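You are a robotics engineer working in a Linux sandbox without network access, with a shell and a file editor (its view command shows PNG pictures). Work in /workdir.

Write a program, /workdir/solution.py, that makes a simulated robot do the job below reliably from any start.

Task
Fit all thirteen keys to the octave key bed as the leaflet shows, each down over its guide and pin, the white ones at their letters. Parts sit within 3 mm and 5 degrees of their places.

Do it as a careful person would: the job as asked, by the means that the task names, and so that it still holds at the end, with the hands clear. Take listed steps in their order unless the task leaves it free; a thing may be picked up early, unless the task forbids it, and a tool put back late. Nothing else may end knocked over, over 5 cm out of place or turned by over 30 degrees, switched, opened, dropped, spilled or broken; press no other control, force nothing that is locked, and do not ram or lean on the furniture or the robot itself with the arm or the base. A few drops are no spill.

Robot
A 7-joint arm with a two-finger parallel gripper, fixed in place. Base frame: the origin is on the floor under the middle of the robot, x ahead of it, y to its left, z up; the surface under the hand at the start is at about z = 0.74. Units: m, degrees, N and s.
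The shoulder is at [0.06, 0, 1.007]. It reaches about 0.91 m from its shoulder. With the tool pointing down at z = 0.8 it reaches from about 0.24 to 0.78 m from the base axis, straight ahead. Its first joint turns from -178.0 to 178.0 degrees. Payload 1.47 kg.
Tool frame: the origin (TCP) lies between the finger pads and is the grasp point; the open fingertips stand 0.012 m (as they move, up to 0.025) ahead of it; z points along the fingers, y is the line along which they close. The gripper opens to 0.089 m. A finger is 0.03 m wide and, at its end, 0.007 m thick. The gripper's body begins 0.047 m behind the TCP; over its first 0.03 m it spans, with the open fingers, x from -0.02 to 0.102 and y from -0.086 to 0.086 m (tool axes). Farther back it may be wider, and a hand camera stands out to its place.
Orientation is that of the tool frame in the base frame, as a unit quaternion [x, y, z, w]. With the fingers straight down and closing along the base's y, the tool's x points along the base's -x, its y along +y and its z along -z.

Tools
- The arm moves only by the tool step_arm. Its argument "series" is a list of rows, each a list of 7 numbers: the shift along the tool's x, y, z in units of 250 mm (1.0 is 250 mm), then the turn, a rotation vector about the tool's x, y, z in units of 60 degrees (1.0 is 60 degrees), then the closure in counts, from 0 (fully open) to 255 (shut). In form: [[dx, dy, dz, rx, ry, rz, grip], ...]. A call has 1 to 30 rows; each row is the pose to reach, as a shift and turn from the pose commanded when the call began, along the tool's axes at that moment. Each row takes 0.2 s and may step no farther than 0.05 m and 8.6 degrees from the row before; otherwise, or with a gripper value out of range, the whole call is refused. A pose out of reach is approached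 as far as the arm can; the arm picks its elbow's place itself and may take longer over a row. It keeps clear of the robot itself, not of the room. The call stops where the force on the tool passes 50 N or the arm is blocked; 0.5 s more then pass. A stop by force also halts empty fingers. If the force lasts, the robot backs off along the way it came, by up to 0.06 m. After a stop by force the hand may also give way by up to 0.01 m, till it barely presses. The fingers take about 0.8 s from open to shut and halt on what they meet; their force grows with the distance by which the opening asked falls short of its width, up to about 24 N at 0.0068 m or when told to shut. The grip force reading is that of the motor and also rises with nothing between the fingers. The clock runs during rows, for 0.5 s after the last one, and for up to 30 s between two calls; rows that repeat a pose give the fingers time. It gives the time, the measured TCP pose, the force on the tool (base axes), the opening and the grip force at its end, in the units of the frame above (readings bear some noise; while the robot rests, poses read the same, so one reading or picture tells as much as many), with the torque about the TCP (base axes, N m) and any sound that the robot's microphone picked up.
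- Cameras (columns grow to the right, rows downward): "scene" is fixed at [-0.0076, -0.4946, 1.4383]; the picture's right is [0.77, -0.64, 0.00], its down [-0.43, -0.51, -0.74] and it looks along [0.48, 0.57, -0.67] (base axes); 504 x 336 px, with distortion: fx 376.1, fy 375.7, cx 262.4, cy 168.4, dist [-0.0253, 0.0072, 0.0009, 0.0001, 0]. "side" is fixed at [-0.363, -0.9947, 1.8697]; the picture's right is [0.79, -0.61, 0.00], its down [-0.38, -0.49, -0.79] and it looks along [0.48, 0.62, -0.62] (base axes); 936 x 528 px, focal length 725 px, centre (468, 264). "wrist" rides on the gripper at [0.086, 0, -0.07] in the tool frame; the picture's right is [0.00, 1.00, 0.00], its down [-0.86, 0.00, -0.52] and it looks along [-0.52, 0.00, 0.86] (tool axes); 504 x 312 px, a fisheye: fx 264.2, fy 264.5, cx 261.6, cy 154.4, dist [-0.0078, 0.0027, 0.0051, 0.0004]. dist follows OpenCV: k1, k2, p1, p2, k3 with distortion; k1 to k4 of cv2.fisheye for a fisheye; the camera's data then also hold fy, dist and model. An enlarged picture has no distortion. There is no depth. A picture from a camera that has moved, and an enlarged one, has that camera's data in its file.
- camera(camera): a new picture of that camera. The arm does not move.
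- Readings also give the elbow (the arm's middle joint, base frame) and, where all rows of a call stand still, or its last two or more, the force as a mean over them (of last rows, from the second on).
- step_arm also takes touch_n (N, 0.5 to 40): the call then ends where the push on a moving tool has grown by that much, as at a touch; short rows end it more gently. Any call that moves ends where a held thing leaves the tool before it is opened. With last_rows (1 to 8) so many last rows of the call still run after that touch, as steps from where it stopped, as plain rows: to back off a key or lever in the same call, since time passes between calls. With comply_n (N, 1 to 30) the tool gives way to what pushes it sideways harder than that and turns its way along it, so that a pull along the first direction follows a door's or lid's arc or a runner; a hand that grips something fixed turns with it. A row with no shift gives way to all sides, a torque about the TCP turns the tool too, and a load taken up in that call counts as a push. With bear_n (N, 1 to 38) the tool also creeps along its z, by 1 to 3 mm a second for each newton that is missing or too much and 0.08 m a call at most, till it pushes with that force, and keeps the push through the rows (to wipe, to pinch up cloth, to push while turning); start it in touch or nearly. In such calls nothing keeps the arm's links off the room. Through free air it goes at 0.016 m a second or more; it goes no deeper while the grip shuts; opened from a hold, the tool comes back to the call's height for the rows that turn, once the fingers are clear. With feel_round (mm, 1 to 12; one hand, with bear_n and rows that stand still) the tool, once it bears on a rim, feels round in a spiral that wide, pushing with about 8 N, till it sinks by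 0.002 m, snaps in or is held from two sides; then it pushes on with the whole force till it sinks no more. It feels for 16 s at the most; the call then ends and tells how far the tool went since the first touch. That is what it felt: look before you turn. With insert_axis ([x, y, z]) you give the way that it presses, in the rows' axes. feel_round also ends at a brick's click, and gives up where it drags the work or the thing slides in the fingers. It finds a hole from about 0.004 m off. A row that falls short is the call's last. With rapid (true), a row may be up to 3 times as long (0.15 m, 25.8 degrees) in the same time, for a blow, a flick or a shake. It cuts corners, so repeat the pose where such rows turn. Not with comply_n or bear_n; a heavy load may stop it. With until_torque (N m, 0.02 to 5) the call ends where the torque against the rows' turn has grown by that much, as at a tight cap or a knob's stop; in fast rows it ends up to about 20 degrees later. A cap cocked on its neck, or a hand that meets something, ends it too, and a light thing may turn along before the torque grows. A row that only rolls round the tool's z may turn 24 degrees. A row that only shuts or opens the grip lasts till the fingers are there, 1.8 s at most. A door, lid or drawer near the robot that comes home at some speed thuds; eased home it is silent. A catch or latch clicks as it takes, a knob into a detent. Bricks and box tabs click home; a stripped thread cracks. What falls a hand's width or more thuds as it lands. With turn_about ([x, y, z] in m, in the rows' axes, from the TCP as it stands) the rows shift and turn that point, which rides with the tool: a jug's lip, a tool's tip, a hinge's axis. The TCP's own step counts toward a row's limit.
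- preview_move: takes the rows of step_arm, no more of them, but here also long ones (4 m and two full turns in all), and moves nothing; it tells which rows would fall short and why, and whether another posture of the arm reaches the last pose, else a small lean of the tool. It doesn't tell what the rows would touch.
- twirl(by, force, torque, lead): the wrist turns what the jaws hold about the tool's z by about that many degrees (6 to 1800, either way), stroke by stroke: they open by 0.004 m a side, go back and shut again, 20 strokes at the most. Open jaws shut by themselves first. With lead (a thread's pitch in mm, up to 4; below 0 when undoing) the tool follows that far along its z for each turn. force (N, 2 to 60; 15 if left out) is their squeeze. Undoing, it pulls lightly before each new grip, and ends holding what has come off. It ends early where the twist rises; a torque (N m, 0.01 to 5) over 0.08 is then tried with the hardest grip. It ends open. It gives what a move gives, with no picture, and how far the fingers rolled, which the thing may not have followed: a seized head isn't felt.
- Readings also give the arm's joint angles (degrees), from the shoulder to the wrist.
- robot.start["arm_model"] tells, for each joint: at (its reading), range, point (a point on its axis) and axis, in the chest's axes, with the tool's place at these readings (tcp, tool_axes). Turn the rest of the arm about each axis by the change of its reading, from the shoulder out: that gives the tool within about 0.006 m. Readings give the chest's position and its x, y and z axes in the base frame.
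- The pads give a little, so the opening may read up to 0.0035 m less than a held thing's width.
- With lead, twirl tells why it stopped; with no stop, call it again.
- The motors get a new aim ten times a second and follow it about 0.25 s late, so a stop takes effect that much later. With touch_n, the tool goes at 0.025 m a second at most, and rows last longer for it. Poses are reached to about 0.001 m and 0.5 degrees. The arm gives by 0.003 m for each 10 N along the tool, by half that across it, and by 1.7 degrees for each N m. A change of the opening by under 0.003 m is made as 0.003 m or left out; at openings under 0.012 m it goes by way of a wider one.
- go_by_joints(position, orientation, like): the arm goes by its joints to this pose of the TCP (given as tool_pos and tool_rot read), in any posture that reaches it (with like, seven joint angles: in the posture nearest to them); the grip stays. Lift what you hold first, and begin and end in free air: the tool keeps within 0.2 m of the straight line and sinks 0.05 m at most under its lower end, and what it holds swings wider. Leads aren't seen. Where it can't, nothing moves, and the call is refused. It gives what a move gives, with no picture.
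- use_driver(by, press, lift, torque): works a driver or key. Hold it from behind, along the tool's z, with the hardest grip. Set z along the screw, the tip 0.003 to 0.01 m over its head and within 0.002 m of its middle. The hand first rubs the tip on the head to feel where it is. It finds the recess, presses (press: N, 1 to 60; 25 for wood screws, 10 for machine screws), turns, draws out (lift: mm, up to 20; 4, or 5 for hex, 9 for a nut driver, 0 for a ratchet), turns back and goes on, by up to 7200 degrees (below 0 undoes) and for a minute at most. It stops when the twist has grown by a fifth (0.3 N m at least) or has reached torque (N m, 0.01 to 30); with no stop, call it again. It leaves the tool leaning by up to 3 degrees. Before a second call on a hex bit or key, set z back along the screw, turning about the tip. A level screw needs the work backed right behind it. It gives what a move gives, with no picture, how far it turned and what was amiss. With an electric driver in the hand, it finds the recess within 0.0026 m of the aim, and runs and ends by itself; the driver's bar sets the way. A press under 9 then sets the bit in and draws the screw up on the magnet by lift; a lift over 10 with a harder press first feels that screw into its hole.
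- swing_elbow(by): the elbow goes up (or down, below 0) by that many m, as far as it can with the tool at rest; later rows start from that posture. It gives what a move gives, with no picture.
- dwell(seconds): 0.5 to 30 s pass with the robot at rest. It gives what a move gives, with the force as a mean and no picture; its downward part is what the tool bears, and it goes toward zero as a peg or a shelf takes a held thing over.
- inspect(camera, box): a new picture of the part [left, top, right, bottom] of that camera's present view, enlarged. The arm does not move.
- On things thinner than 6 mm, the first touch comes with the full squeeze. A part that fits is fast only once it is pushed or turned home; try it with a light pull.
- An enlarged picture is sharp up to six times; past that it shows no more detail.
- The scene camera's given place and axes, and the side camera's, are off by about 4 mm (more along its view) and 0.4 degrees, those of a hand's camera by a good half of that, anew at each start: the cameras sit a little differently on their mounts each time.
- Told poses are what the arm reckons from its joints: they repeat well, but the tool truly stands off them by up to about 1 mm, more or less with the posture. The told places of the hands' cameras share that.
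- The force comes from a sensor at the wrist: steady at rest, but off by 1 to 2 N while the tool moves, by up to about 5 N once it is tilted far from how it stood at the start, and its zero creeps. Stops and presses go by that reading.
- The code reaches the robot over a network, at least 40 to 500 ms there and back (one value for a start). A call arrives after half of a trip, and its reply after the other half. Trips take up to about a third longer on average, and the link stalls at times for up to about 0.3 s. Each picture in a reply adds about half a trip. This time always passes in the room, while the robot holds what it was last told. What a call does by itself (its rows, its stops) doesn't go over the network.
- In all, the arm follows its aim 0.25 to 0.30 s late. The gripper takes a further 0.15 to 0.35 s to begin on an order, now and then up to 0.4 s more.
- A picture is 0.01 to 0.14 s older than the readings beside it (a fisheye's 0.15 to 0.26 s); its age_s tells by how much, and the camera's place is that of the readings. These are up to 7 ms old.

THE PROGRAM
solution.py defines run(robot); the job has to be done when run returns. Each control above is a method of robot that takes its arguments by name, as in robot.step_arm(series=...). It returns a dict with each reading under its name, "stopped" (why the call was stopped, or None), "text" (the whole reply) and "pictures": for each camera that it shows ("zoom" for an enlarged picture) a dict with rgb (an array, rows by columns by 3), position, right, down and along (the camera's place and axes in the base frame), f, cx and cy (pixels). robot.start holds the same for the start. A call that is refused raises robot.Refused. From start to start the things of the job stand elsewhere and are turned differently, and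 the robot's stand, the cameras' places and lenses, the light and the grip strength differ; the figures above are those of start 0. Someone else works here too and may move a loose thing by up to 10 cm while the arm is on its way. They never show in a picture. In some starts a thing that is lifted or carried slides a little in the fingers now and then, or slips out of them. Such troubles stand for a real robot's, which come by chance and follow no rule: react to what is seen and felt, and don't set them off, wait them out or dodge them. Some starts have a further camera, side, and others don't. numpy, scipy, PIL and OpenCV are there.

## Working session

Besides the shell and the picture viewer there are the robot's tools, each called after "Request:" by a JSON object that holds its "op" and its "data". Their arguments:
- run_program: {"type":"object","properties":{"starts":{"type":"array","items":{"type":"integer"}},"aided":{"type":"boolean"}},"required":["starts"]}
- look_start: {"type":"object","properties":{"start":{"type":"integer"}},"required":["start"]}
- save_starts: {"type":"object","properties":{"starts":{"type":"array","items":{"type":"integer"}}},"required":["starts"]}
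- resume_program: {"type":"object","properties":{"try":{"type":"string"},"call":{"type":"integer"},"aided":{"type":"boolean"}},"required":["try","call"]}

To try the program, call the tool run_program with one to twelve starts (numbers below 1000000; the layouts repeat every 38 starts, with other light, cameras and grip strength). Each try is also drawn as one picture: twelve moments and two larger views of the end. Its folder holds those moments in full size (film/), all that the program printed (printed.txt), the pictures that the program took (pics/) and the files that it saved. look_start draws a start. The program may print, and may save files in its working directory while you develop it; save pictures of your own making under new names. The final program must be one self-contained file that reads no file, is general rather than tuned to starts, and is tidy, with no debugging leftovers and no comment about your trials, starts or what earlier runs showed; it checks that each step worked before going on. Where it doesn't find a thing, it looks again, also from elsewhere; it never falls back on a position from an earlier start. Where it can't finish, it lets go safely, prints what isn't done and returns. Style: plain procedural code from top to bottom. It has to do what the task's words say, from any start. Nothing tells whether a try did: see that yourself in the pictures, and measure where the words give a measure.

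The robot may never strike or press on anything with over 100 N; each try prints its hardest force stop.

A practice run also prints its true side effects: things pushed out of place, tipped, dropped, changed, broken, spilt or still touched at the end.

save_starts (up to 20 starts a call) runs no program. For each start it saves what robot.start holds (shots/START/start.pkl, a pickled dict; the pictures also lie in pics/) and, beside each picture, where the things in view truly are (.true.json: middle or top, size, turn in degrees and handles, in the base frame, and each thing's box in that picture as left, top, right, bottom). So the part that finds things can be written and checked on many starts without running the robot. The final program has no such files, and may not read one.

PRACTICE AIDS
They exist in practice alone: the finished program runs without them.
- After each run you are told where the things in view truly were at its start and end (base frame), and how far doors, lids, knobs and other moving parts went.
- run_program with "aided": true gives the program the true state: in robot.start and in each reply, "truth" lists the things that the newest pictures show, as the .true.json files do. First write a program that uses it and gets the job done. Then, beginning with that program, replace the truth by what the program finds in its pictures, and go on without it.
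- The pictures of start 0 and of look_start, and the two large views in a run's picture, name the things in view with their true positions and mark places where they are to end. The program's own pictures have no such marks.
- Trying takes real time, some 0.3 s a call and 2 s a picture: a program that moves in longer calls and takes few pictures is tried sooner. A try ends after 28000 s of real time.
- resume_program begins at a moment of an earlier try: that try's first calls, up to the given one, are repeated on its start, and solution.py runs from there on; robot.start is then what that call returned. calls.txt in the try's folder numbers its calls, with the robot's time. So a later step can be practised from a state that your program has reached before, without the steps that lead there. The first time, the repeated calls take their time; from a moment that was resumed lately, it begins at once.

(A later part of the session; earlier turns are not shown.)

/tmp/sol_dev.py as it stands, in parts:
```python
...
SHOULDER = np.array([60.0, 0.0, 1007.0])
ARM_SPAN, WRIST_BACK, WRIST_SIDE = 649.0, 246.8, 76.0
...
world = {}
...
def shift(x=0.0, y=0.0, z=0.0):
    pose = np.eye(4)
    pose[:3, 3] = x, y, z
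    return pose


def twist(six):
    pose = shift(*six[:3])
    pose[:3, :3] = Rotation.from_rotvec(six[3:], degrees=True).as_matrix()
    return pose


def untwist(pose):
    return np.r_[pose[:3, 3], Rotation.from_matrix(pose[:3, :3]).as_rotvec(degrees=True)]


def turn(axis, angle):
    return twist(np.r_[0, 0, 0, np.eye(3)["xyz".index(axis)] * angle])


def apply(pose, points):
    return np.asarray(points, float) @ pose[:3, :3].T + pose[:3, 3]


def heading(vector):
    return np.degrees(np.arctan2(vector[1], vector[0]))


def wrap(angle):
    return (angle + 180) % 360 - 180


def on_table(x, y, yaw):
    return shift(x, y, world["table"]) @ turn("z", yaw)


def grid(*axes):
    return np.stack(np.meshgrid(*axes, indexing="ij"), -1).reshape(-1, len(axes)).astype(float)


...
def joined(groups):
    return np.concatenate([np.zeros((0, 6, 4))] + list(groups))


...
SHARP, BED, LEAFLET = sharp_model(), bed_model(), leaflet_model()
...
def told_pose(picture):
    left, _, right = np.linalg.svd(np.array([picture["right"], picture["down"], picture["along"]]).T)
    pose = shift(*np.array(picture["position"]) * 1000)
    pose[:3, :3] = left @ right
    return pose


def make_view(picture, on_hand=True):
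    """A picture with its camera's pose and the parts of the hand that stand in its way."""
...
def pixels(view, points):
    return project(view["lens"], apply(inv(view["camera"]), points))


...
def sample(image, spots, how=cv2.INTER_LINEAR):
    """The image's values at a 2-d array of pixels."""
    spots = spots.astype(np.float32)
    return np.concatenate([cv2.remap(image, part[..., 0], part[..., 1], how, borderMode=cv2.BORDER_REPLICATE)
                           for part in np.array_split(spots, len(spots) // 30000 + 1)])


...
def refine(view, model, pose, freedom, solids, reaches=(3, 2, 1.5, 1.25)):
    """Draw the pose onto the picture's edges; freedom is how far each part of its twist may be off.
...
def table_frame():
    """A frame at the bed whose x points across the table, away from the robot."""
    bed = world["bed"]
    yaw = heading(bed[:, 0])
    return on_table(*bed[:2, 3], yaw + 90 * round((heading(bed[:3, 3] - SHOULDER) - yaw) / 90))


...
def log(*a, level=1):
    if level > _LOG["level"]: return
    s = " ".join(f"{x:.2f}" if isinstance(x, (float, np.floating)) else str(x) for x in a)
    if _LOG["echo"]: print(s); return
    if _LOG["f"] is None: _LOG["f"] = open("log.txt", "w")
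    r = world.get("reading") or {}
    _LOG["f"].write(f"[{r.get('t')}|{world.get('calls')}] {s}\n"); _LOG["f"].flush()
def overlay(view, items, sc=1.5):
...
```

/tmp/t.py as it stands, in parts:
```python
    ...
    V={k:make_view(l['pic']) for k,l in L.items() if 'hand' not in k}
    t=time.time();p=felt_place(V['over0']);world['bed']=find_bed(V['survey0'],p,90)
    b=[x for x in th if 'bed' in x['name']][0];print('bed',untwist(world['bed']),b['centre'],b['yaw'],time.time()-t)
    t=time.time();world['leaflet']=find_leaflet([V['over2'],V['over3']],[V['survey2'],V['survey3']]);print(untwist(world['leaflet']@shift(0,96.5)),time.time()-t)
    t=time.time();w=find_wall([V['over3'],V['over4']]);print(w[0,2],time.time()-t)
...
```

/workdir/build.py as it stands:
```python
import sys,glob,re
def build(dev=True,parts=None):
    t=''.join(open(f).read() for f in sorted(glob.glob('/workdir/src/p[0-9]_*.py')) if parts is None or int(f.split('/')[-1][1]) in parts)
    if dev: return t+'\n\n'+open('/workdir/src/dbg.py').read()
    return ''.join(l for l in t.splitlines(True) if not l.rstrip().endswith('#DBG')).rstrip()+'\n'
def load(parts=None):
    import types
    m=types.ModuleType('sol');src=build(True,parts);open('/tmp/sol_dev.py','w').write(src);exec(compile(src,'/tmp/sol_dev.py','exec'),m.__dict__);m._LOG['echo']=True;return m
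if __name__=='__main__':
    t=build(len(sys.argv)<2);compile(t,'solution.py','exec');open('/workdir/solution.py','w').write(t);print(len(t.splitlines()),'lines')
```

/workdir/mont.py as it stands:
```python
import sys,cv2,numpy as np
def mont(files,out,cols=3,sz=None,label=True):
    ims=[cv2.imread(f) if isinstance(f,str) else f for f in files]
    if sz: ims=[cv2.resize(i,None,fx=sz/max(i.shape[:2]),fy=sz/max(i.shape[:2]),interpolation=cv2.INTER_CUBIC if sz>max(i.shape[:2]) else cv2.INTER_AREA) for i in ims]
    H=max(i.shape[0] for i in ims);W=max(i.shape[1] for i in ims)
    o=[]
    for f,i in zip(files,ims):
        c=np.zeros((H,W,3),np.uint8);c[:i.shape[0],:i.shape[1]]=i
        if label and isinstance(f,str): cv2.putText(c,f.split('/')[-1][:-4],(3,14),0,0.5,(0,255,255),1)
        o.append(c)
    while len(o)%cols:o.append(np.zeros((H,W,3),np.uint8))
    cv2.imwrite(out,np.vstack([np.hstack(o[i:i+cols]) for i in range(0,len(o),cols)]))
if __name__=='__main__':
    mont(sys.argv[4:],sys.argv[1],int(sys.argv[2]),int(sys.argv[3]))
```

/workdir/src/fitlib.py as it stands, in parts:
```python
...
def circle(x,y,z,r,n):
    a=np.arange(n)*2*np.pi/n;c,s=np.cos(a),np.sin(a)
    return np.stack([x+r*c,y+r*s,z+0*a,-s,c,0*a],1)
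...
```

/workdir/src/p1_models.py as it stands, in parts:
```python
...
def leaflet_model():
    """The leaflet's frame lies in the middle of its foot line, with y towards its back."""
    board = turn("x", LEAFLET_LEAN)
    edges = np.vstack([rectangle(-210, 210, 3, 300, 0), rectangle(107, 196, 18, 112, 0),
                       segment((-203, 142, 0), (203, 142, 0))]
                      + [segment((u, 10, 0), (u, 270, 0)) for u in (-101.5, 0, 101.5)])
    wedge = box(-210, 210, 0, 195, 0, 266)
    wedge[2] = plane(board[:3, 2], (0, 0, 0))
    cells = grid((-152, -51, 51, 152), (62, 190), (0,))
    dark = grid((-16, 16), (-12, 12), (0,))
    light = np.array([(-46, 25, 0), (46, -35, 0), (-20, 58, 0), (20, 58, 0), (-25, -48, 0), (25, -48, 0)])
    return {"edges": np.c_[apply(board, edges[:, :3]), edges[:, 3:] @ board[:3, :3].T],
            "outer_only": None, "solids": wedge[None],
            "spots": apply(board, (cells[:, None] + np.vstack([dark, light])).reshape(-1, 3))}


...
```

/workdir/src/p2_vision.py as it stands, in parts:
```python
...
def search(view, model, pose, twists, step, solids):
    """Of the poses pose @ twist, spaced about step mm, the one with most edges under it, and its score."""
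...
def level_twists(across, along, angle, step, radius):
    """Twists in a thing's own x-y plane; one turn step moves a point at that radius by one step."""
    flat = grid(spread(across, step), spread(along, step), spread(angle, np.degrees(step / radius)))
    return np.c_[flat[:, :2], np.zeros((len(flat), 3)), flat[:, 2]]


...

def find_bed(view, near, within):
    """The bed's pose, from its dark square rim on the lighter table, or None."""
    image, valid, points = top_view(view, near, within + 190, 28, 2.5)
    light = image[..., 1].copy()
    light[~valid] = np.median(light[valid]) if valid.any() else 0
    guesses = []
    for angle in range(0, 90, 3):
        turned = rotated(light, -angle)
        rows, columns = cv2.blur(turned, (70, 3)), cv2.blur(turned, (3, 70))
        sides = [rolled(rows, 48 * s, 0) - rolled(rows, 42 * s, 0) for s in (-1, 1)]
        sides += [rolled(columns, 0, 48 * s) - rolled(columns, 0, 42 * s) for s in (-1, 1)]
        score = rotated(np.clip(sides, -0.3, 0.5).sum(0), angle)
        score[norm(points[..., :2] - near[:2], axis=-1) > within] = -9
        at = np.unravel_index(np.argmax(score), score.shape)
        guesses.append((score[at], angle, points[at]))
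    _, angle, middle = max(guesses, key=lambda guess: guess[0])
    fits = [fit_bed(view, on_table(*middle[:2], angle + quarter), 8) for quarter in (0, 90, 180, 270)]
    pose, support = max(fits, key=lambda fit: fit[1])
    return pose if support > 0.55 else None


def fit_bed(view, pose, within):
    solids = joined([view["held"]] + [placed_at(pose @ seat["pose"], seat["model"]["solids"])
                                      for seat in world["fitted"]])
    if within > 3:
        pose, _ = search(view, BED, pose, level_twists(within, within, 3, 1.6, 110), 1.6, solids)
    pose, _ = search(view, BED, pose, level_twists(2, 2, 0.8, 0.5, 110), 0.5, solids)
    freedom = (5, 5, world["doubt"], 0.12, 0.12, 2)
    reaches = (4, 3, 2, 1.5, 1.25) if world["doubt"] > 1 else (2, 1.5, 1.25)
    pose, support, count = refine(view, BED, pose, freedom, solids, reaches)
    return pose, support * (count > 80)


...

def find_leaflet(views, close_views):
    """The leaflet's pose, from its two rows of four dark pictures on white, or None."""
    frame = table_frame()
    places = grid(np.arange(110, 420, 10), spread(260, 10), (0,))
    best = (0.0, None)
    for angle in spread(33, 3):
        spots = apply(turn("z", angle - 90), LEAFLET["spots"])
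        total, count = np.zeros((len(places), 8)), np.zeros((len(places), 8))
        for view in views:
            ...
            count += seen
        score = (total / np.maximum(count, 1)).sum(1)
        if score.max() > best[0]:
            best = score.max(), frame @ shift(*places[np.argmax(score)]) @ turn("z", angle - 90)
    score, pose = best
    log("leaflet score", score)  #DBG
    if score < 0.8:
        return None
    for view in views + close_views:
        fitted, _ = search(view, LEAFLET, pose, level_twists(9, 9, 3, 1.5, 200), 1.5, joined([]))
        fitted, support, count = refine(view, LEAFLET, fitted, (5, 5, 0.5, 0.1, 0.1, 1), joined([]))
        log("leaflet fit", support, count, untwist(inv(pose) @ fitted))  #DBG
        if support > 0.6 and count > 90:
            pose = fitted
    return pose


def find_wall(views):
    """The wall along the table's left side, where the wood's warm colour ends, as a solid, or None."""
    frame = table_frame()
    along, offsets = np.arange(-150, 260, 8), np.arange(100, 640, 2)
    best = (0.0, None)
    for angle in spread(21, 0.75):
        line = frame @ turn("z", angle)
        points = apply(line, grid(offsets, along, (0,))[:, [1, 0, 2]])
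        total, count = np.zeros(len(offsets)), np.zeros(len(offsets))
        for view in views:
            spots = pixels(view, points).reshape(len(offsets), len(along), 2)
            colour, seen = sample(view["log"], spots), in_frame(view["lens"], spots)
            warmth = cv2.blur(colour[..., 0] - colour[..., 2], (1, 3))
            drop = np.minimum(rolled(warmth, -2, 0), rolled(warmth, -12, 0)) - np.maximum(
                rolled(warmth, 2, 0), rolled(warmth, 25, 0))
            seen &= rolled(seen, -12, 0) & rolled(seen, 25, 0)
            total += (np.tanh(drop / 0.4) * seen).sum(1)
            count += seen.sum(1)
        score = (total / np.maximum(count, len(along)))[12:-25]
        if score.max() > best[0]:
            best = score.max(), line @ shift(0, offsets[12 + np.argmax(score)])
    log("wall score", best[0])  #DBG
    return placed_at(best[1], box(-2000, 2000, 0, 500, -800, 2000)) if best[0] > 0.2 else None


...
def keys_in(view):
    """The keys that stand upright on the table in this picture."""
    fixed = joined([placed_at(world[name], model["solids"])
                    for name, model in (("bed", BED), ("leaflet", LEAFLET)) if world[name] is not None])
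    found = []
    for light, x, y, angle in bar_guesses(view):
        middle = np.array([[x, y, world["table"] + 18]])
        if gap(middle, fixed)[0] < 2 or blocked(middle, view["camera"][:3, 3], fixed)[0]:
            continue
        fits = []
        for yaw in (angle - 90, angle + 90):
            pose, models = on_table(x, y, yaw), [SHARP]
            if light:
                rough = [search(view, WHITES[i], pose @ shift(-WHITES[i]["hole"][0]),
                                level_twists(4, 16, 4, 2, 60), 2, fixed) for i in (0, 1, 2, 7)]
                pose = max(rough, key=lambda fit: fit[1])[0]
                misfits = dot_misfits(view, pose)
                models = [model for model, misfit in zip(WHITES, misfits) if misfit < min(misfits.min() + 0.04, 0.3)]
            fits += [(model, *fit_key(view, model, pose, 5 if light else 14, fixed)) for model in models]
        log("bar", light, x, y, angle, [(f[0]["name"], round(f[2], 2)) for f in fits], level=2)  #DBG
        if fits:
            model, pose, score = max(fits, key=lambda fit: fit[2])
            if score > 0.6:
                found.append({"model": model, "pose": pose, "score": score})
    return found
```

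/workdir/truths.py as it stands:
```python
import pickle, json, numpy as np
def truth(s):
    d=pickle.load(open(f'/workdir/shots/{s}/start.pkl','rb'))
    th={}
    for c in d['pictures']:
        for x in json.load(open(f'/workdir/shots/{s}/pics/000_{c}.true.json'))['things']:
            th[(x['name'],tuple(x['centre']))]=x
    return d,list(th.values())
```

```bash
cd /workdir && python3 - <<'E'
import re
p='src/p2_vision.py';t=open(p).read()
a=t.index('def find_bed(');b=t.index('def fit_bed(')
t=t[:a]+'''def find_bed(view, near, within):
    """The bed's pose, at any turn and within that distance of a point, or None."""
    steps = level_twists(within, within, 0, 4, 110)
    guesses = [search(view, BED, on_table(*near[:2], angle), steps, 4, joined([])) for angle in range(0, 360, 3)]
    best = max(guesses, key=lambda guess: guess[1])[0]
    fits = [fit_bed(view, best @ turn("z", quarter), 8) for quarter in (0, 90, 180, 270)]
    pose, support = max(fits, key=lambda fit: fit[1])
    log("find bed", [round(f[1], 2) for f in fits])  #DBG
    return pose if support > 0.6 else None


'''+t[b:]
open(p,'w').write(t)
E
sed -i "s/find_bed(V\['survey0'\],p,90)/find_bed(V['survey0'],p,32)/" /tmp/t.py; python3 /tmp/t.py
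```

```text
[4, 9, 14, 7, 18, 8, 5, 11, 2, 21, 13, 18, 8, 2, 7, 7, 6, 5, 3, 1, 23, 16, 19, 20, 14, 9, 8, 16, 13, 10, 9, 4, 11, 18, 12, 7, 8, 12]
5 [ 85.67   0.09 -69.55 -24.45 -24.39  87.75] [0.3  0.29 0.13 0.04 0.08 0.02]
find bed [0.96, 0.3, 0.36, 0.31]
bed [498.14  21.55 740.21   0.03  -0.02 -88.02] [0.498, 0.022, 0.762] -88.0 0.7312564849853516
leaflet score 1.47
leaflet fit 0.49 230 [-8.26 -0.34  0.04 -0.04  0.04 -2.77]
leaflet fit 0.69 231 [-12.35 -10.44   0.42  -0.05  -0.12  -4.88]
leaflet fit 0.62 153 [ 2.    0.11  0.5  -0.03 -0.02  0.42]
leaflet fit 0.81 77 [-1.68 -1.8   0.05 -0.02 -0.04 -0.77]
[811.86  12.99 740.81  -0.16  -0.07 -80.48] 0.9266045093536377
wall score 0.56
[ -0.    -1.     0.   441.89] 0.14638328552246094
0 1.0s E 0.89 1 -0 | G 0.94 1 -1 | D 0.87 1 -0 | A 0.94 1 -1 | sharp 0.96 1 0 | sharp 0.91 1 -1
1 1.1s F 0.96 1 -0 | E 0.90 1 -0 | A 0.80 0 -1 | low C 0.74 1 -0 | sharp 0.85 1 0 | sharp 0.78 1 -0 | sharp 0.88 1 -0
2 0.8s E 0.80 0 -0 | A 0.95 0 -1 | sharp 0.87 0 -0 | sharp 0.80 0 -0
3 0.9s high C 0.79 0 -0 | G 0.80 0 -0 | sharp 0.86 1 -1
4 1.0s B 0.90 1 -0 | D 0.74 0 -0 | G 0.90 1 -1 | sharp 0.76 1 0 | sharp 0.68 1 -0
22 [ 85.21   0.27 -69.77 -24.37 -24.5   87.7 ] [0.24 0.5  0.21 0.07 0.06 0.05]
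find bed [0.96, 0.28, 0.35, 0.3]
bed [453.48  86.98 744.85   0.03  -0.07 -84.11] [0.449, 0.09, 0.762] -84.0 0.9377562999725342
leaflet score 1.31
leaflet fit 0.28 239 [ 6.48 -9.26 -0.03 -0.01 -0.   -2.59]
leaflet fit 0.45 237 [-6.21 -8.21  0.   -0.02 -0.04 -3.29]
leaflet fit 0.28 151 [-0.03 -9.03 -0.    0.01 -0.03 -3.26]
leaflet fit 0.37 84 [-8.7   8.31  0.05 -0.01  0.01 -4.3 ]
[746.71 122.36 740.     0.     0.   -75.11] 0.951848030090332
wall score 0.60
[ -0.    -1.     0.   489.85] 0.1750485897064209
0 0.9s G 0.87 4 -0 | E 0.83 6 -1 | low C 0.81 5 -0 | sharp 0.93 7 -0 | sharp 1.00 4 0 | sharp 1.00 5 0
1 1.0s low C 0.89 4 -0 | F 0.85 4 -0 | E 0.91 5 -0 | A 0.77 6 0 | sharp 0.96 8 -1 | sharp 0.67 11 -0 | sharp 0.87 4 -1
2 1.0s E 0.93 4 -1 | A 0.82 5 0 | sharp 0.97 6 -1
3 0.8s G 0.81 4 -1 | high C 0.93 4 -0 | sharp 0.75 3 0
4 1.0s D 0.71 4 0 | G 0.74 6 -1 | high C 0.86 6 -0 | B 0.89 4 0 | sharp 0.89 5 0
31 [ 85.52  -0.03 -69.9  -24.37 -24.34  87.56] [0.23 0.12 0.21 0.05 0.05 0.02]
find bed [0.97, 0.29, 0.37, 0.31]
bed [386.42 441.48 736.63  -0.01  -0.   -47.12] [0.388, 0.441, 0.762] -47.0 0.9283568859100342
leaflet score 1.14
leaflet fit 0.49 209 [-9.31 -0.31  0.07 -0.01  0.01 -3.07]
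leaflet fit 0.72 218 [-15.47  -7.88   0.47  -0.06  -0.06  -5.27]
leaflet fit 0.62 164 [ 1.66 -1.92  0.69 -0.09 -0.13 -0.16]
leaflet fit 0.84 57 [-2.17 -0.38  0.08 -0.05 -0.03 -0.28]
[676.44 618.87 740.93  -0.2   -0.13 -40.55] 0.8850252628326416
wall score 0.62
[  0.71  -0.71   0.   439.65] 0.12600207328796387
0 0.9s E 0.81 3 -0 | G 0.80 3 0 | D 0.90 2 0 | A 0.81 5 -0 | sharp 0.82 5 -1
1 1.0s low C 0.72 2 -0 | E 0.86 3 -0 | F 0.70 2 -0 | A 0.87 4 -0 | sharp 0.91 5 -0 | sharp 0.83 4 -0
2 0.9s E 0.84 1 -0 | A 0.79 2 -0 | sharp 0.86 3 0
3 0.8s high C 0.81 3 -0 | G 0.71 2 1 | sharp 0.74 3 -1
4 1.1s D 0.79 3 1 | B 0.85 3 0 | G 0.74 4 0 | sharp 0.79 5 -1
35 [ 85.29   0.25 -69.77 -24.38 -24.36  87.47] [0.15 0.12 0.17 0.07 0.04 0.02]
find bed [0.96, 0.29, 0.3, 0.27]
bed [464.09 151.18 732.93   0.07  -0.02 -89.27] [0.462, 0.152, 0.762] -90.0 0.8376429080963135
leaflet score 1.15
leaflet fit 0.51 191 [ 1.17 -1.98 -0.43 -0.03  0.01 -2.82]
leaflet fit 0.68 207 [-6.77 -7.08 -0.14 -0.04  0.06 -5.06]
leaflet fit 0.70 164 [ 2.57 -4.46  0.47 -0.02 -0.07 -0.18]
leaflet fit 0.75 52 [-1.99  2.43  0.16 -0.02 -0.04 -0.31]
[819.05  74.73 740.23  -0.06   0.03 -85.51] 0.8690228462219238
wall score 0.58
[ -0.    -1.     0.   537.36] 0.13292813301086426
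0 1.1s G 0.72 2 0 | low C 0.80 4 0 | E 0.77 3 -0 | sharp 0.71 5 1
1 1.1s low C 0.84 2 0 | E 0.76 3 0 | F 0.86 2 0 | A 0.86 2 1 | sharp 0.82 1 0 | sharp!! 0.73 79 13
2 0.9s E 0.82 2 0 | A 0.74 2 1 | sharp 0.78 2 0 | sharp 0.67 4 1
3 1.0s G 0.74 3 0 | high C 0.90 2 0 | B 0.85 3 1 | sharp 0.82 2 1
4 1.1s D 0.63 2 -0 | B 0.87 1 1 | sharp 0.71 4 -180
```

```bash
cd /workdir && cat > /tmp/t2.py <<'E'
import sys,time; sys.path.insert(0,'/workdir')
from build import load
m=load();globals().update({k:v for k,v in m.__dict__.items() if not k.startswith('__')})
from truths import truth
from mont import mont
def reset(): world.update(table=740.,bed=None,leaflet=None,loose=[],fitted=[],held=None,eye=np.eye(4),doubt=5.,reading={'opening':.0888})
ims=[]
for s in (5,):
    reset();d,th=truth(s)
    L={l['name']:l for l in pickle.load(open(f'runs/008_start{s}/log.pkl','rb'))}
    Ms=[inv(shift(*l['tool'][:3,3]*999)@l['tool'])@told_pose(l['pic']) for k,l in L.items() if 'over' in k];world['mount']=Ms[0]
    if s==5: world['eye']=twist([0.64,-2.1,-5.27,-0.07,0.03,0.08])
    V={k:make_view(l['pic']) for k,l in L.items() if 'hand' not in k}
    b=[x for x in th if 'leaf' in x['name']][0];print(b)
    P=on_table(b['centre'][0]*1000,b['centre'][1]*1000,b['yaw'])@shift(0,-96.5)
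    for n in ('over2','over3','survey2','survey3'):
        v=V[n]
        p,su,c=refine(v,LEAFLET,P,(5,5,.5,.1,.1,1),joined([]));print(untwist(inv(P)@p),su,c)
        ims+=[overlay(v,[(LEAFLET,P,joined([]))])]
cv2.imwrite('tmp/m.png',np.vstack([np.hstack(ims[:2]),np.hstack(ims[2:])]))
for s in (22,31,35): print([x for x in truth(s)[1] if 'leaf' in x['name']])
E
python3 /tmp/t2.py
```

```text
{'name': 'key module leaflet', 'centre': [0.812, 0.014, 0.873], 'size': [0.42, 0.193, 0.265], 'yaw': -81.0, 'tilt': 0, 'foot_top_z': [0.74, 1.005], 'box': [477, 109, 648, 305]}
[ 0.86  1.23  0.04 -0.05 -0.01  0.2 ] 0.6495726495726496 234
[-0.25 -0.48  0.35 -0.06 -0.11  0.05] 0.7142857142857143 231
[ 1.68 -0.14  0.34 -0.01  0.03  0.42] 0.5909090909090909 154
[ 0.11 -1.89  0.13 -0.03 -0.09 -0.18] 0.782051282051282 78
[]
[]
[]
```

View /workdir/tmp/m.png

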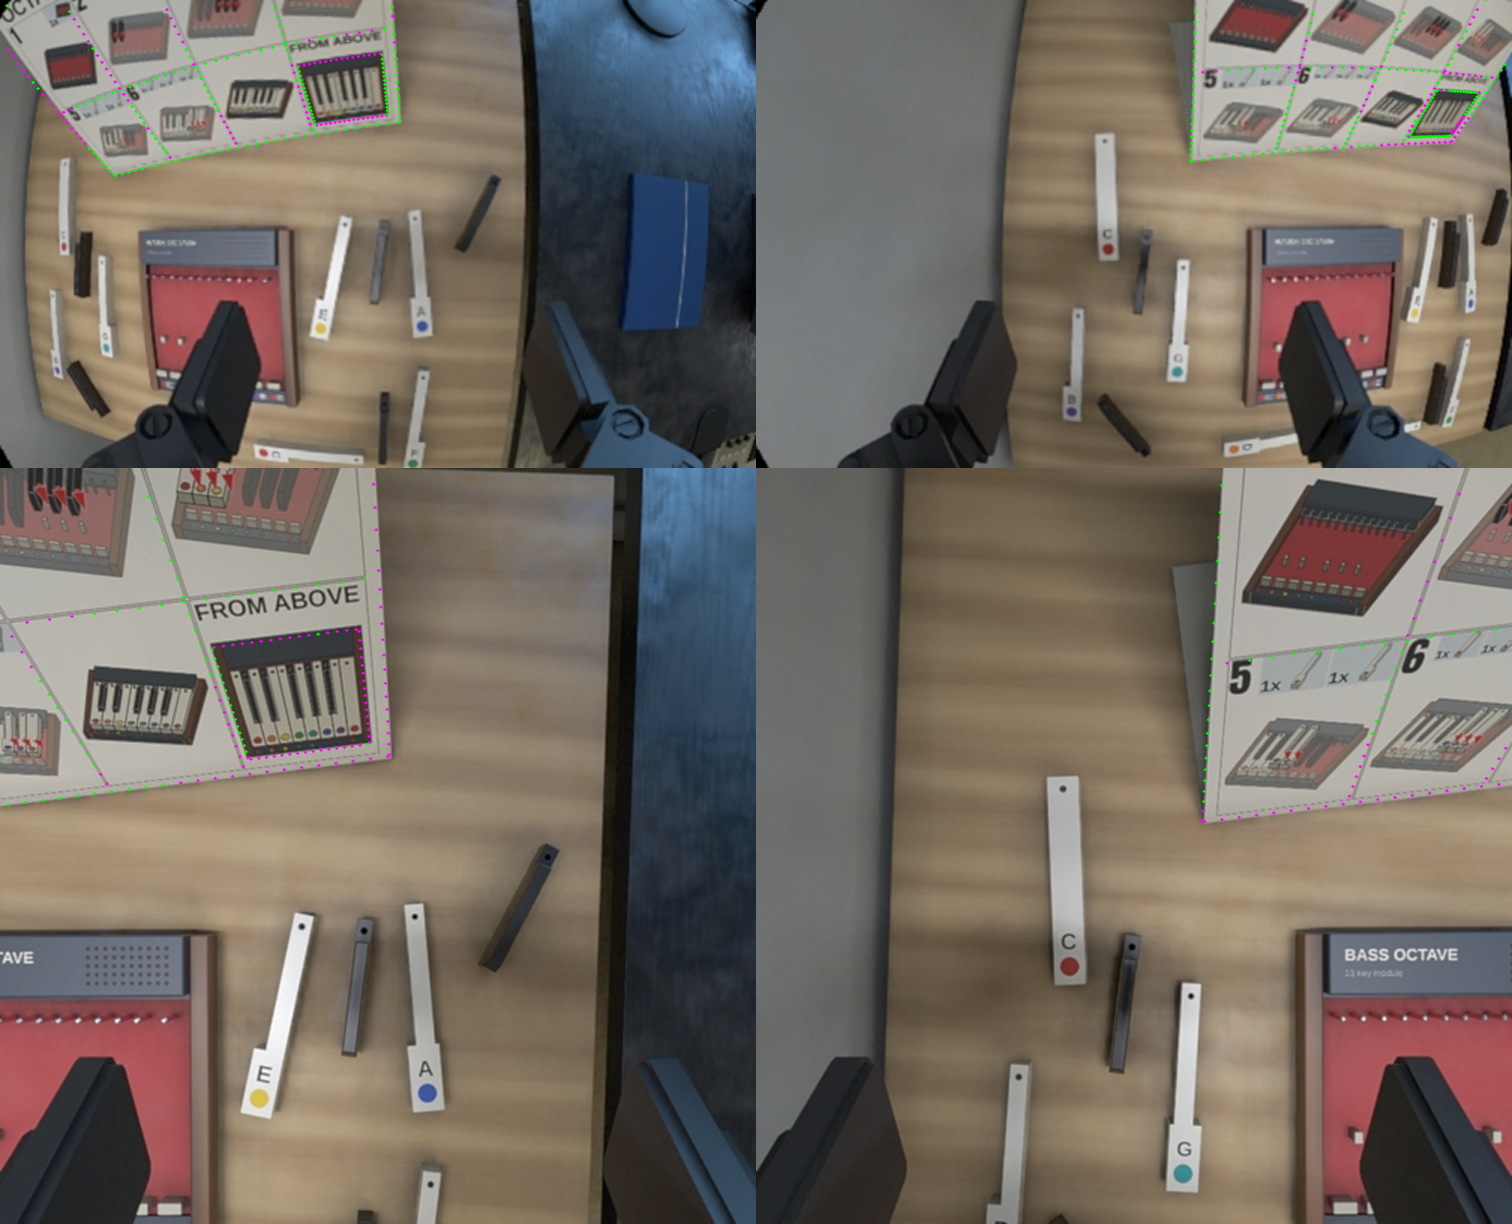

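```bash
cd /workdir && python3 - <<'E'
p='src/p2_vision.py';t=open(p).read()
a=t.index('    for view in views + close_views:');b=t.index('def find_wall(')
t=t[:a]+'''    fits = [(0.0, pose)]
    for view in views:
        fitted = pose
        for within, angle, step in ((24, 8, 4), (6, 2, 1.5)):
            fitted, _ = search(view, LEAFLET, fitted, level_twists(within, within, angle, step, 200), step, joined([]))
        fitted, support, count = refine(view, LEAFLET, fitted, (5, 5, 0.5, 0.1, 0.1, 1), joined([]))
        log("leaflet fit", support, count, untwist(inv(pose) @ fitted))  #DBG
        if support > 0.5 and count > 90:
            fits.append((support * count, fitted))
    return max(fits, key=lambda fit: fit[0])[1]


'''+t[b:]
t=t.replace('def find_leaflet(views, close_views):','def find_leaflet(views):')
open(p,'w').write(t)
E
sed -i "s/,\[V\['survey2'\],V\['survey3'\]\])/)/" /tmp/t.py; python3 /tmp/t.py | grep -A3 'leaflet score'
python3 - <<'E'
from truths import truth
import numpy as np
for s in (22,31,35): print([(x['centre'],x['yaw']) for x in truth(s)[1] if 'key module' in x['name']])
d,th=truth(0);print(d.keys());
import json
print(json.dumps(d['arm_model']))
print({k:v for k,v in d.items() if k not in('pictures','arm_model','text')})
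print(set(x['name'] for s in range(38) for x in truth(s)[1]))
for s in (1,2,3): print(truth(s)[0]['chest position'],truth(s)[0]['tool_pos'])
E
```

```text
leaflet score 1.47
leaflet fit 0.61 233 [-11.27  -6.62   0.45  -0.07   0.03  -5.34]
leaflet fit 0.71 231 [-12.48 -10.48   0.32  -0.07  -0.11  -4.94]
[811.49  14.27 740.21  -0.13  -0.05 -80.96] 0.4971745014190674
--
leaflet score 1.31
leaflet fit 0.42 236 [-8.3   2.87  0.53 -0.01 -0.01 -5.78]
leaflet fit 0.40 231 [-12.86   3.32   0.2   -0.03  -0.06  -6.91]
[746.71 122.36 740.     0.     0.   -75.11] 0.8847026824951172
--
leaflet score 1.14
leaflet fit 0.67 219 [-14.    -5.96  -0.13  -0.08  -0.    -5.84]
leaflet fit 0.77 218 [-16.17  -7.62   0.25  -0.07  -0.06  -5.34]
[675.87 622.12 740.14  -0.08  -0.04 -40.46] 0.9343268871307373
--
leaflet score 1.15
leaflet fit 0.63 200 [ -5.13 -10.03  -0.18  -0.04  -0.02  -5.64]
leaflet fit 0.70 207 [-6.74 -6.7  -0.12 -0.07  0.07 -5.18]
[823.66  77.79 739.75  -0.01   0.11 -85.45] 0.9057929515838623
[]
[]
[]
dict_keys(['stopped', 'text', 't', 'tool_pos', 'tool_rot', 'contact_force', 'ft_torque', 'opening', 'gripper_force', 'joint angles', 'elbow', 'chest position', 'chest axes', 'pictures', 'arm_model'])
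{"at": [-40.49, -17.99, 16.58, 114.11, 5.11, 83.2, 154.71], "range": [[-175.0, 175.0], [-116.0, 118.0], [-175.0, 175.0], [-3.0, 181.0], [-175.0, 175.0], [-95.0, 178.0], [-175.0, 175.0]], "point": [[0.06, 0.0, 0.0], [0.06, 0.0, 0.0], [-0.0088, 0.0588, 0.2787], [0.0373, 0.0391, 0.2942], [0.356, -0.1038, 0.3304], [0.356, -0.1038, 0.3304], [0.4247, -0.1362, 0.2334]], "axis": [[0.0, 0.0, 1.0], [0.6493, 0.7606, 0.0], [-0.235, 0.2006, 0.9511], [0.4158, 0.9052, -0.0882], [0.8979, -0.424, -0.1182], [0.427, 0.9042, 0.0003], [0.0002, 0.0002, -1.0]], "slides": [false, false, false, false, false, false, false], "tcp": [0.4248, -0.1362, 0.0836], "tool_axes": [[-1.0, -0.0002, -0.0002], [-0.0002, 1.0, 0.0002], [0.0002, 0.0002, -1.0]]}
{'stopped': None, 't': 0.0, 'tool_pos': [0.4246, -0.1365, 1.0905], 'tool_rot': [0.0, 1.0, 0.0, 0.0], 'contact_force': [0.0, 0.0, 0.0], 'ft_torque': [0.0, 0.0, 0.0], 'opening': 0.0887, 'gripper_force': 0.0, 'joint angles': [-40.5, -18.0, 16.6, 114.1, 5.1, 83.2, 154.7], 'elbow': [0.0372, 0.0388, 1.301], 'chest position': [-0.0, -0.0001, 1.0068], 'chest axes': [[1.0, -0.0002, 0.0], [0.0002, 1.0, 0.0], [0.0, 0.0, 1.0]]}
{'d note key', 'low c note key', 'f note key', 'e note key', 'g note key', 'octave key bed', 'a note key', 'high c note key', 'key module leaflet', 'blue notebook', 'sharp key', 'notebook cover', 'b note key'}
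[0.0001, -0.0001, 1.0069] [0.4714, 0.2516, 0.9901]
[0.0001, 0.0001, 1.0069] [0.4779, 0.0636, 0.9993]
[0.0, 0.0001, 1.0069] [0.4502, -0.0081, 0.9953]
```

```bash
cd /workdir && cat > /tmp/t2.py <<'E'
import sys,time; sys.path.insert(0,'/workdir')
from build import load
m=load();globals().update({k:v for k,v in m.__dict__.items() if not k.startswith('__')})
from truths import truth
def reset(): world.update(table=740.,bed=None,leaflet=None,loose=[],fitted=[],held=None,eye=np.eye(4),doubt=5.,reading={'opening':.0888})
ims=[]
for s,P in ((5,(811.49,14.27,-80.96)),(22,(746.71,122.36,-75.11)),(31,(675.87,622.12,-40.46))):
    reset();d,th=truth(s)
    L={l['name']:l for l in pickle.load(open(f'runs/008_start{s}/log.pkl','rb'))}
    Ms=[inv(shift(*l['tool'][:3,3]*999)@l['tool'])@told_pose(l['pic']) for k,l in L.items() if 'over' in k];world['mount']=Ms[0]
    if s==5: world['eye']=twist([0.64,-2.1,-5.27,-0.07,0.03,0.08])
    V={k:make_view(l['pic']) for k,l in L.items() if 'hand' not in k}
    P=on_table(*P)@shift(0,-96.5)
    row=[]
    for n in ('over2','over3'):
        v=V[n]
        g=grid(np.arange(320,-20,-.75),np.arange(-240,240,.75),(0,))[:,[1,0,2]]
        sp=pixels(v,apply(P@turn('x',62),g)).reshape(454,640,2)
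        im=np.uint8(sample(v['rgb'],sp))[:,:,::-1].copy()
        q=apply(turn('x',-62),LEAFLET['spots'])
        for i,p in enumerate(q): cv2.circle(im,(int((p[0]+240)/.75),int((320-p[1])/.75)),2,(0,0,255) if i%10<4 else (0,255,0),-1)
        row.append(im)
    ims.append(np.hstack(row))
cv2.imwrite('tmp/m.png',np.vstack(ims))
E
python3 /tmp/t2.py
```

```text
(no output)
```

View /workdir/tmp/m.png

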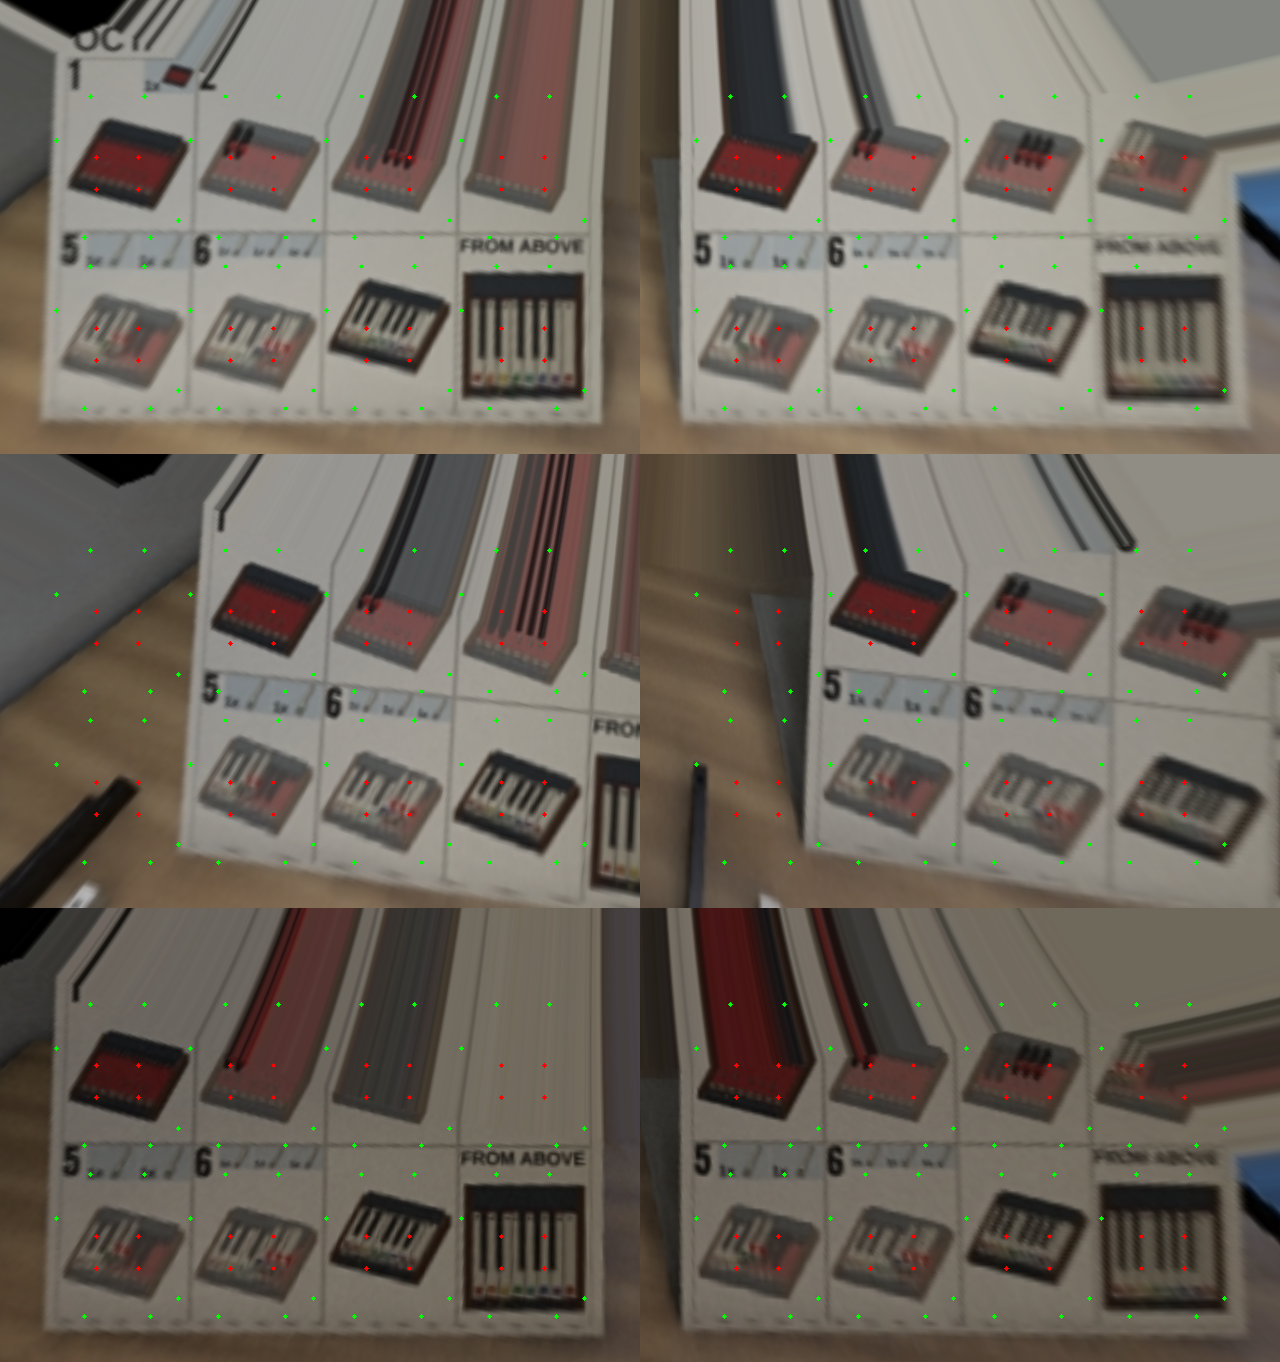

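```bash
cd /workdir && python3 - <<'E'
p='src/p2_vision.py';t=open(p).read()
a=t.index('    fits = [(0.0, pose)]');b=t.index('def find_wall(')
t=t[:a]+'''    fits = []
    for panel in (-1, 0, 1):
        fitted, votes = pose @ shift(100 * panel), 0.0
        for view in views:
            trial = fitted
            for within, angle, step in ((20, 6, 4), (6, 2, 1.5)):
                twists = level_twists(within, within, angle, step, 200)
                trial, _ = search(view, LEAFLET, trial, twists, step, joined([]))
            trial, support, count = refine(view, LEAFLET, trial, (5, 5, 0.5, 0.1, 0.1, 1), joined([]))
            log("leaflet fit", panel, support, count, untwist(inv(pose) @ trial))  #DBG
            votes += (support - 0.4) * count
            if support > 0.5 and count > 90:
                fitted = trial
        fits.append((votes, fitted))
    return max(fits, key=lambda fit: fit[0])[1]


'''+t[b:]
open(p,'w').write(t)
p='src/p1_models.py';t=open(p).read()
t=t.replace("cells = grid((-152, -51, 51, 152), (62, 190), (0,))","cells = grid((-146, -47, 53, 152), (66, 198), (0,))")
t=t.replace("dark = grid((-16, 16), (-12, 12), (0,))","dark = grid((-22, 22), (-14, 14), (0,))")
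t=t.replace("light = np.array([(-46, 25, 0), (46, -35, 0), (-20, 58, 0), (20, 58, 0), (-25, -48, 0), (25, -48, 0)])","light = np.array([(-42, 26, 0), (42, -24, 0), (-5, 43, 0), (28, 36, 0), (-28, -36, 0), (10, -44, 0)])")
open(p,'w').write(t)
E
python3 /tmp/t.py | grep -A7 'leaflet score'
```

```text
leaflet score 1.46
leaflet fit -1 0.45 233 [-93.68   0.27   0.18  -0.08   0.03  -2.15]
leaflet fit -1 0.40 235 [-99.41  -0.71   0.41  -0.03  -0.07  -2.53]
leaflet fit 0 0.59 233 [10.46 -0.69  0.36 -0.07  0.02 -2.26]
leaflet fit 0 0.72 230 [ 9.32 -4.51  0.6  -0.13 -0.08 -1.94]
leaflet fit 1 0.40 225 [112.71  -7.65  -0.22  -0.02  -0.02  -3.3 ]
leaflet fit 1 0.57 196 [115.47  -9.11  -0.08  -0.05   0.02  -2.13]
[811.34  14.32 740.38  -0.17   0.03 -80.96] 0.9915933609008789
--
leaflet score 1.54
leaflet fit -1 0.42 236 [-108.74    8.65    0.52   -0.01   -0.02   -5.75]
leaflet fit -1 0.38 231 [-113.11    9.06    0.21   -0.03   -0.05   -6.82]
leaflet fit 0 0.66 231 [-2.94 -1.1   0.71 -0.06 -0.03 -5.34]
leaflet fit 0 0.59 198 [-5.24 -2.76  1.07 -0.13 -0.12 -5.73]
leaflet fit 1 0.38 224 [100.18 -12.55  -0.18  -0.06   0.05  -6.05]
leaflet fit 1 0.53 129 [101.73 -12.74  -0.06  -0.05   0.02  -5.35]
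[764.91  18.84 740.87  -0.19  -0.02 -80.84] 0.9945700168609619
--
leaflet score 1.43
leaflet fit -1 0.43 227 [-96.66   2.24  -0.08  -0.07   0.02  -2.88]
leaflet fit -1 0.39 228 [-104.45    1.84    0.06   -0.02   -0.01   -5.7 ]
leaflet fit 0 0.65 219 [ 7.44 -0.22  0.21 -0.09 -0.02 -2.83]
leaflet fit 0 0.76 218 [ 5.57 -1.75  0.42 -0.16 -0.07 -2.35]
leaflet fit 1 0.39 210 [112.52  -8.13   0.11  -0.     0.01  -2.71]
leaflet fit 1 0.56 165 [108.82  -7.41  -0.1   -0.02   0.03  -2.56]
[675.88 622.07 740.16  -0.17  -0.01 -40.48] 0.9713101387023926
--
leaflet score 0.97
leaflet fit -1 0.44 219 [-107.29   -0.84   -0.11   -0.03    0.05   -6.22]
leaflet fit -1 0.44 214 [-114.69    2.75    0.15   -0.03   -0.02   -5.92]
leaflet fit 0 0.63 200 [ -5.13 -10.03  -0.18  -0.04  -0.02  -5.64]
leaflet fit 0 0.71 207 [-6.59 -6.61 -0.29 -0.11  0.05 -5.18]
leaflet fit 1 0.40 184 [101.25 -22.52   0.51  -0.02   0.01  -5.89]
leaflet fit 1 0.54 150 [ 98.52 -16.6   -0.04  -0.05   0.02  -4.87]
[823.78  77.65 739.52  -0.06   0.12 -85.45] 0.9254305362701416
```

```bash
cd /workdir && cat > /tmp/t3.py <<'E'
import sys,time; sys.path.insert(0,'/workdir')
from build import load
m=load();globals().update({k:v for k,v in m.__dict__.items() if not k.startswith('__')})
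from truths import truth
world['table']=740.
names={'d note key':1,'low c note key':0,'e note key':2,'f note key':3,'g note key':4,'a note key':5,'b note key':6,'high c note key':7}
def span(T):
    back=T[:3,3]-T[:3,2]*WRIST_BACK-SHOULDER;ax=back@T[:3,2];return np.hypot(ax,np.sqrt(back@back-ax*ax)-WRIST_SIDE)
n=0
for s in range(38):
    d,th=truth(s);o=[]
    b=[x for x in th if 'bed' in x['name']][0];world['bed']=on_table(b['centre'][0]*1000,b['centre'][1]*1000,b['yaw']);F=table_frame()
    ks=[x for x in th if x['name'].endswith(' key')]
    for x in ks:
        P=on_table(x['centre'][0]*1000,x['centre'][1]*1000,x['yaw']);sh='sharp' in x['name']
        T=P@shift(0,-5 if sh else -47,40)@turn('z',90)@turn('x',180)
        sp=span(T);r=P[:2,3]-SHOULDER[:2]
        if sp>625 or norm(T[:2,3]-SHOULDER[:2])<230: o.append(f"{x['name'][:3]} span{sp:.0f} r{norm(r):.0f} a{wrap(heading(P[:,1])-heading(r)):.0f}")
    T=world['bed']@shift(0,-60,60)@turn('z',90)@turn('x',180)
    print(s,len(ks),f"F{heading(F[:,0]):.0f} bed{wrap(b['yaw']+90-heading(world['bed'][:3,3]-SHOULDER)):.0f} sp{span(T):.0f}",' | '.join(o))
E
python3 /tmp/t3.py
```

```text
0 13 F11 bed-1 sp247 
1 13 F38 bed-20 sp369 g n span629 r662 a153 | hig span690 r774 a77 | sha span631 r712 a-15
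2 13 F49 bed-179 sp537 
3 13 F43 bed-17 sp370 hig span643 r752 a-44
4 13 F39 bed-10 sp411 
5 13 F2 bed-1 sp305 
6 13 F-10 bed77 sp314 
7 13 F49 bed-6 sp358 sha span633 r705 a-135
8 13 F40 bed161 sp548 hig span626 r738 a-39
9 13 F44 bed168 sp551 hig span719 r817 a-60 | sha span698 r777 a-35
10 13 F3 bed-1 sp273 
11 13 F4 bed15 sp237 
12 13 F42 bed165 sp525 hig span674 r759 a77 | sha span637 r708 a171
13 13 F-2 bed2 sp325 sha span649 r720 a-169
14 13 F47 bed-18 sp443 sha span733 r811 a-55
15 13 F6 bed-9 sp360 hig span648 r771 a2
16 13 F-1 bed85 sp359 low span131 r190 a-102
17 13 F44 bed168 sp549 hig span674 r796 a-2
18 13 F7 bed98 sp425 hig span630 r666 a148
19 13 F-5 bed-15 sp306 
20 13 F5 bed13 sp284 
21 13 F-2 bed-108 sp306 
22 13 F6 bed-7 sp267 
23 13 F48 bed-6 sp424 
24 13 F44 bed75 sp450 a n span625 r748 a6 | sha span628 r708 a42
25 13 F49 bed4 sp394 hig span649 r678 a177
26 13 F5 bed-7 sp185 
27 13 F-2 bed91 sp340 
28 13 F43 bed-20 sp405 hig span634 r744 a-43 | sha span681 r761 a-32
29 13 F52 bed-4 sp485 hig span679 r714 a148 | sha span625 r706 a-15 | sha span726 r805 a-60
30 13 F45 bed-3 sp382 sha span647 r728 a-13
31 13 F43 bed-10 sp417 hig span817 r846 a177 | sha span629 r709 a-10
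32 13 F-6 bed160 sp388 
33 13 F-6 bed2 sp279 
34 13 F46 bed-10 sp476 hig span764 r799 a149 | sha span645 r725 a-28 | sha span636 r717 a1 | sha span667 r743 a94
35 13 F0 bed-21 sp301 hig span694 r812 a-25 | sha span635 r706 a-162
36 13 F47 bed-0 sp434 sha span629 r700 a162
37 13 F1 bed68 sp315 low span124 r244 a12
```

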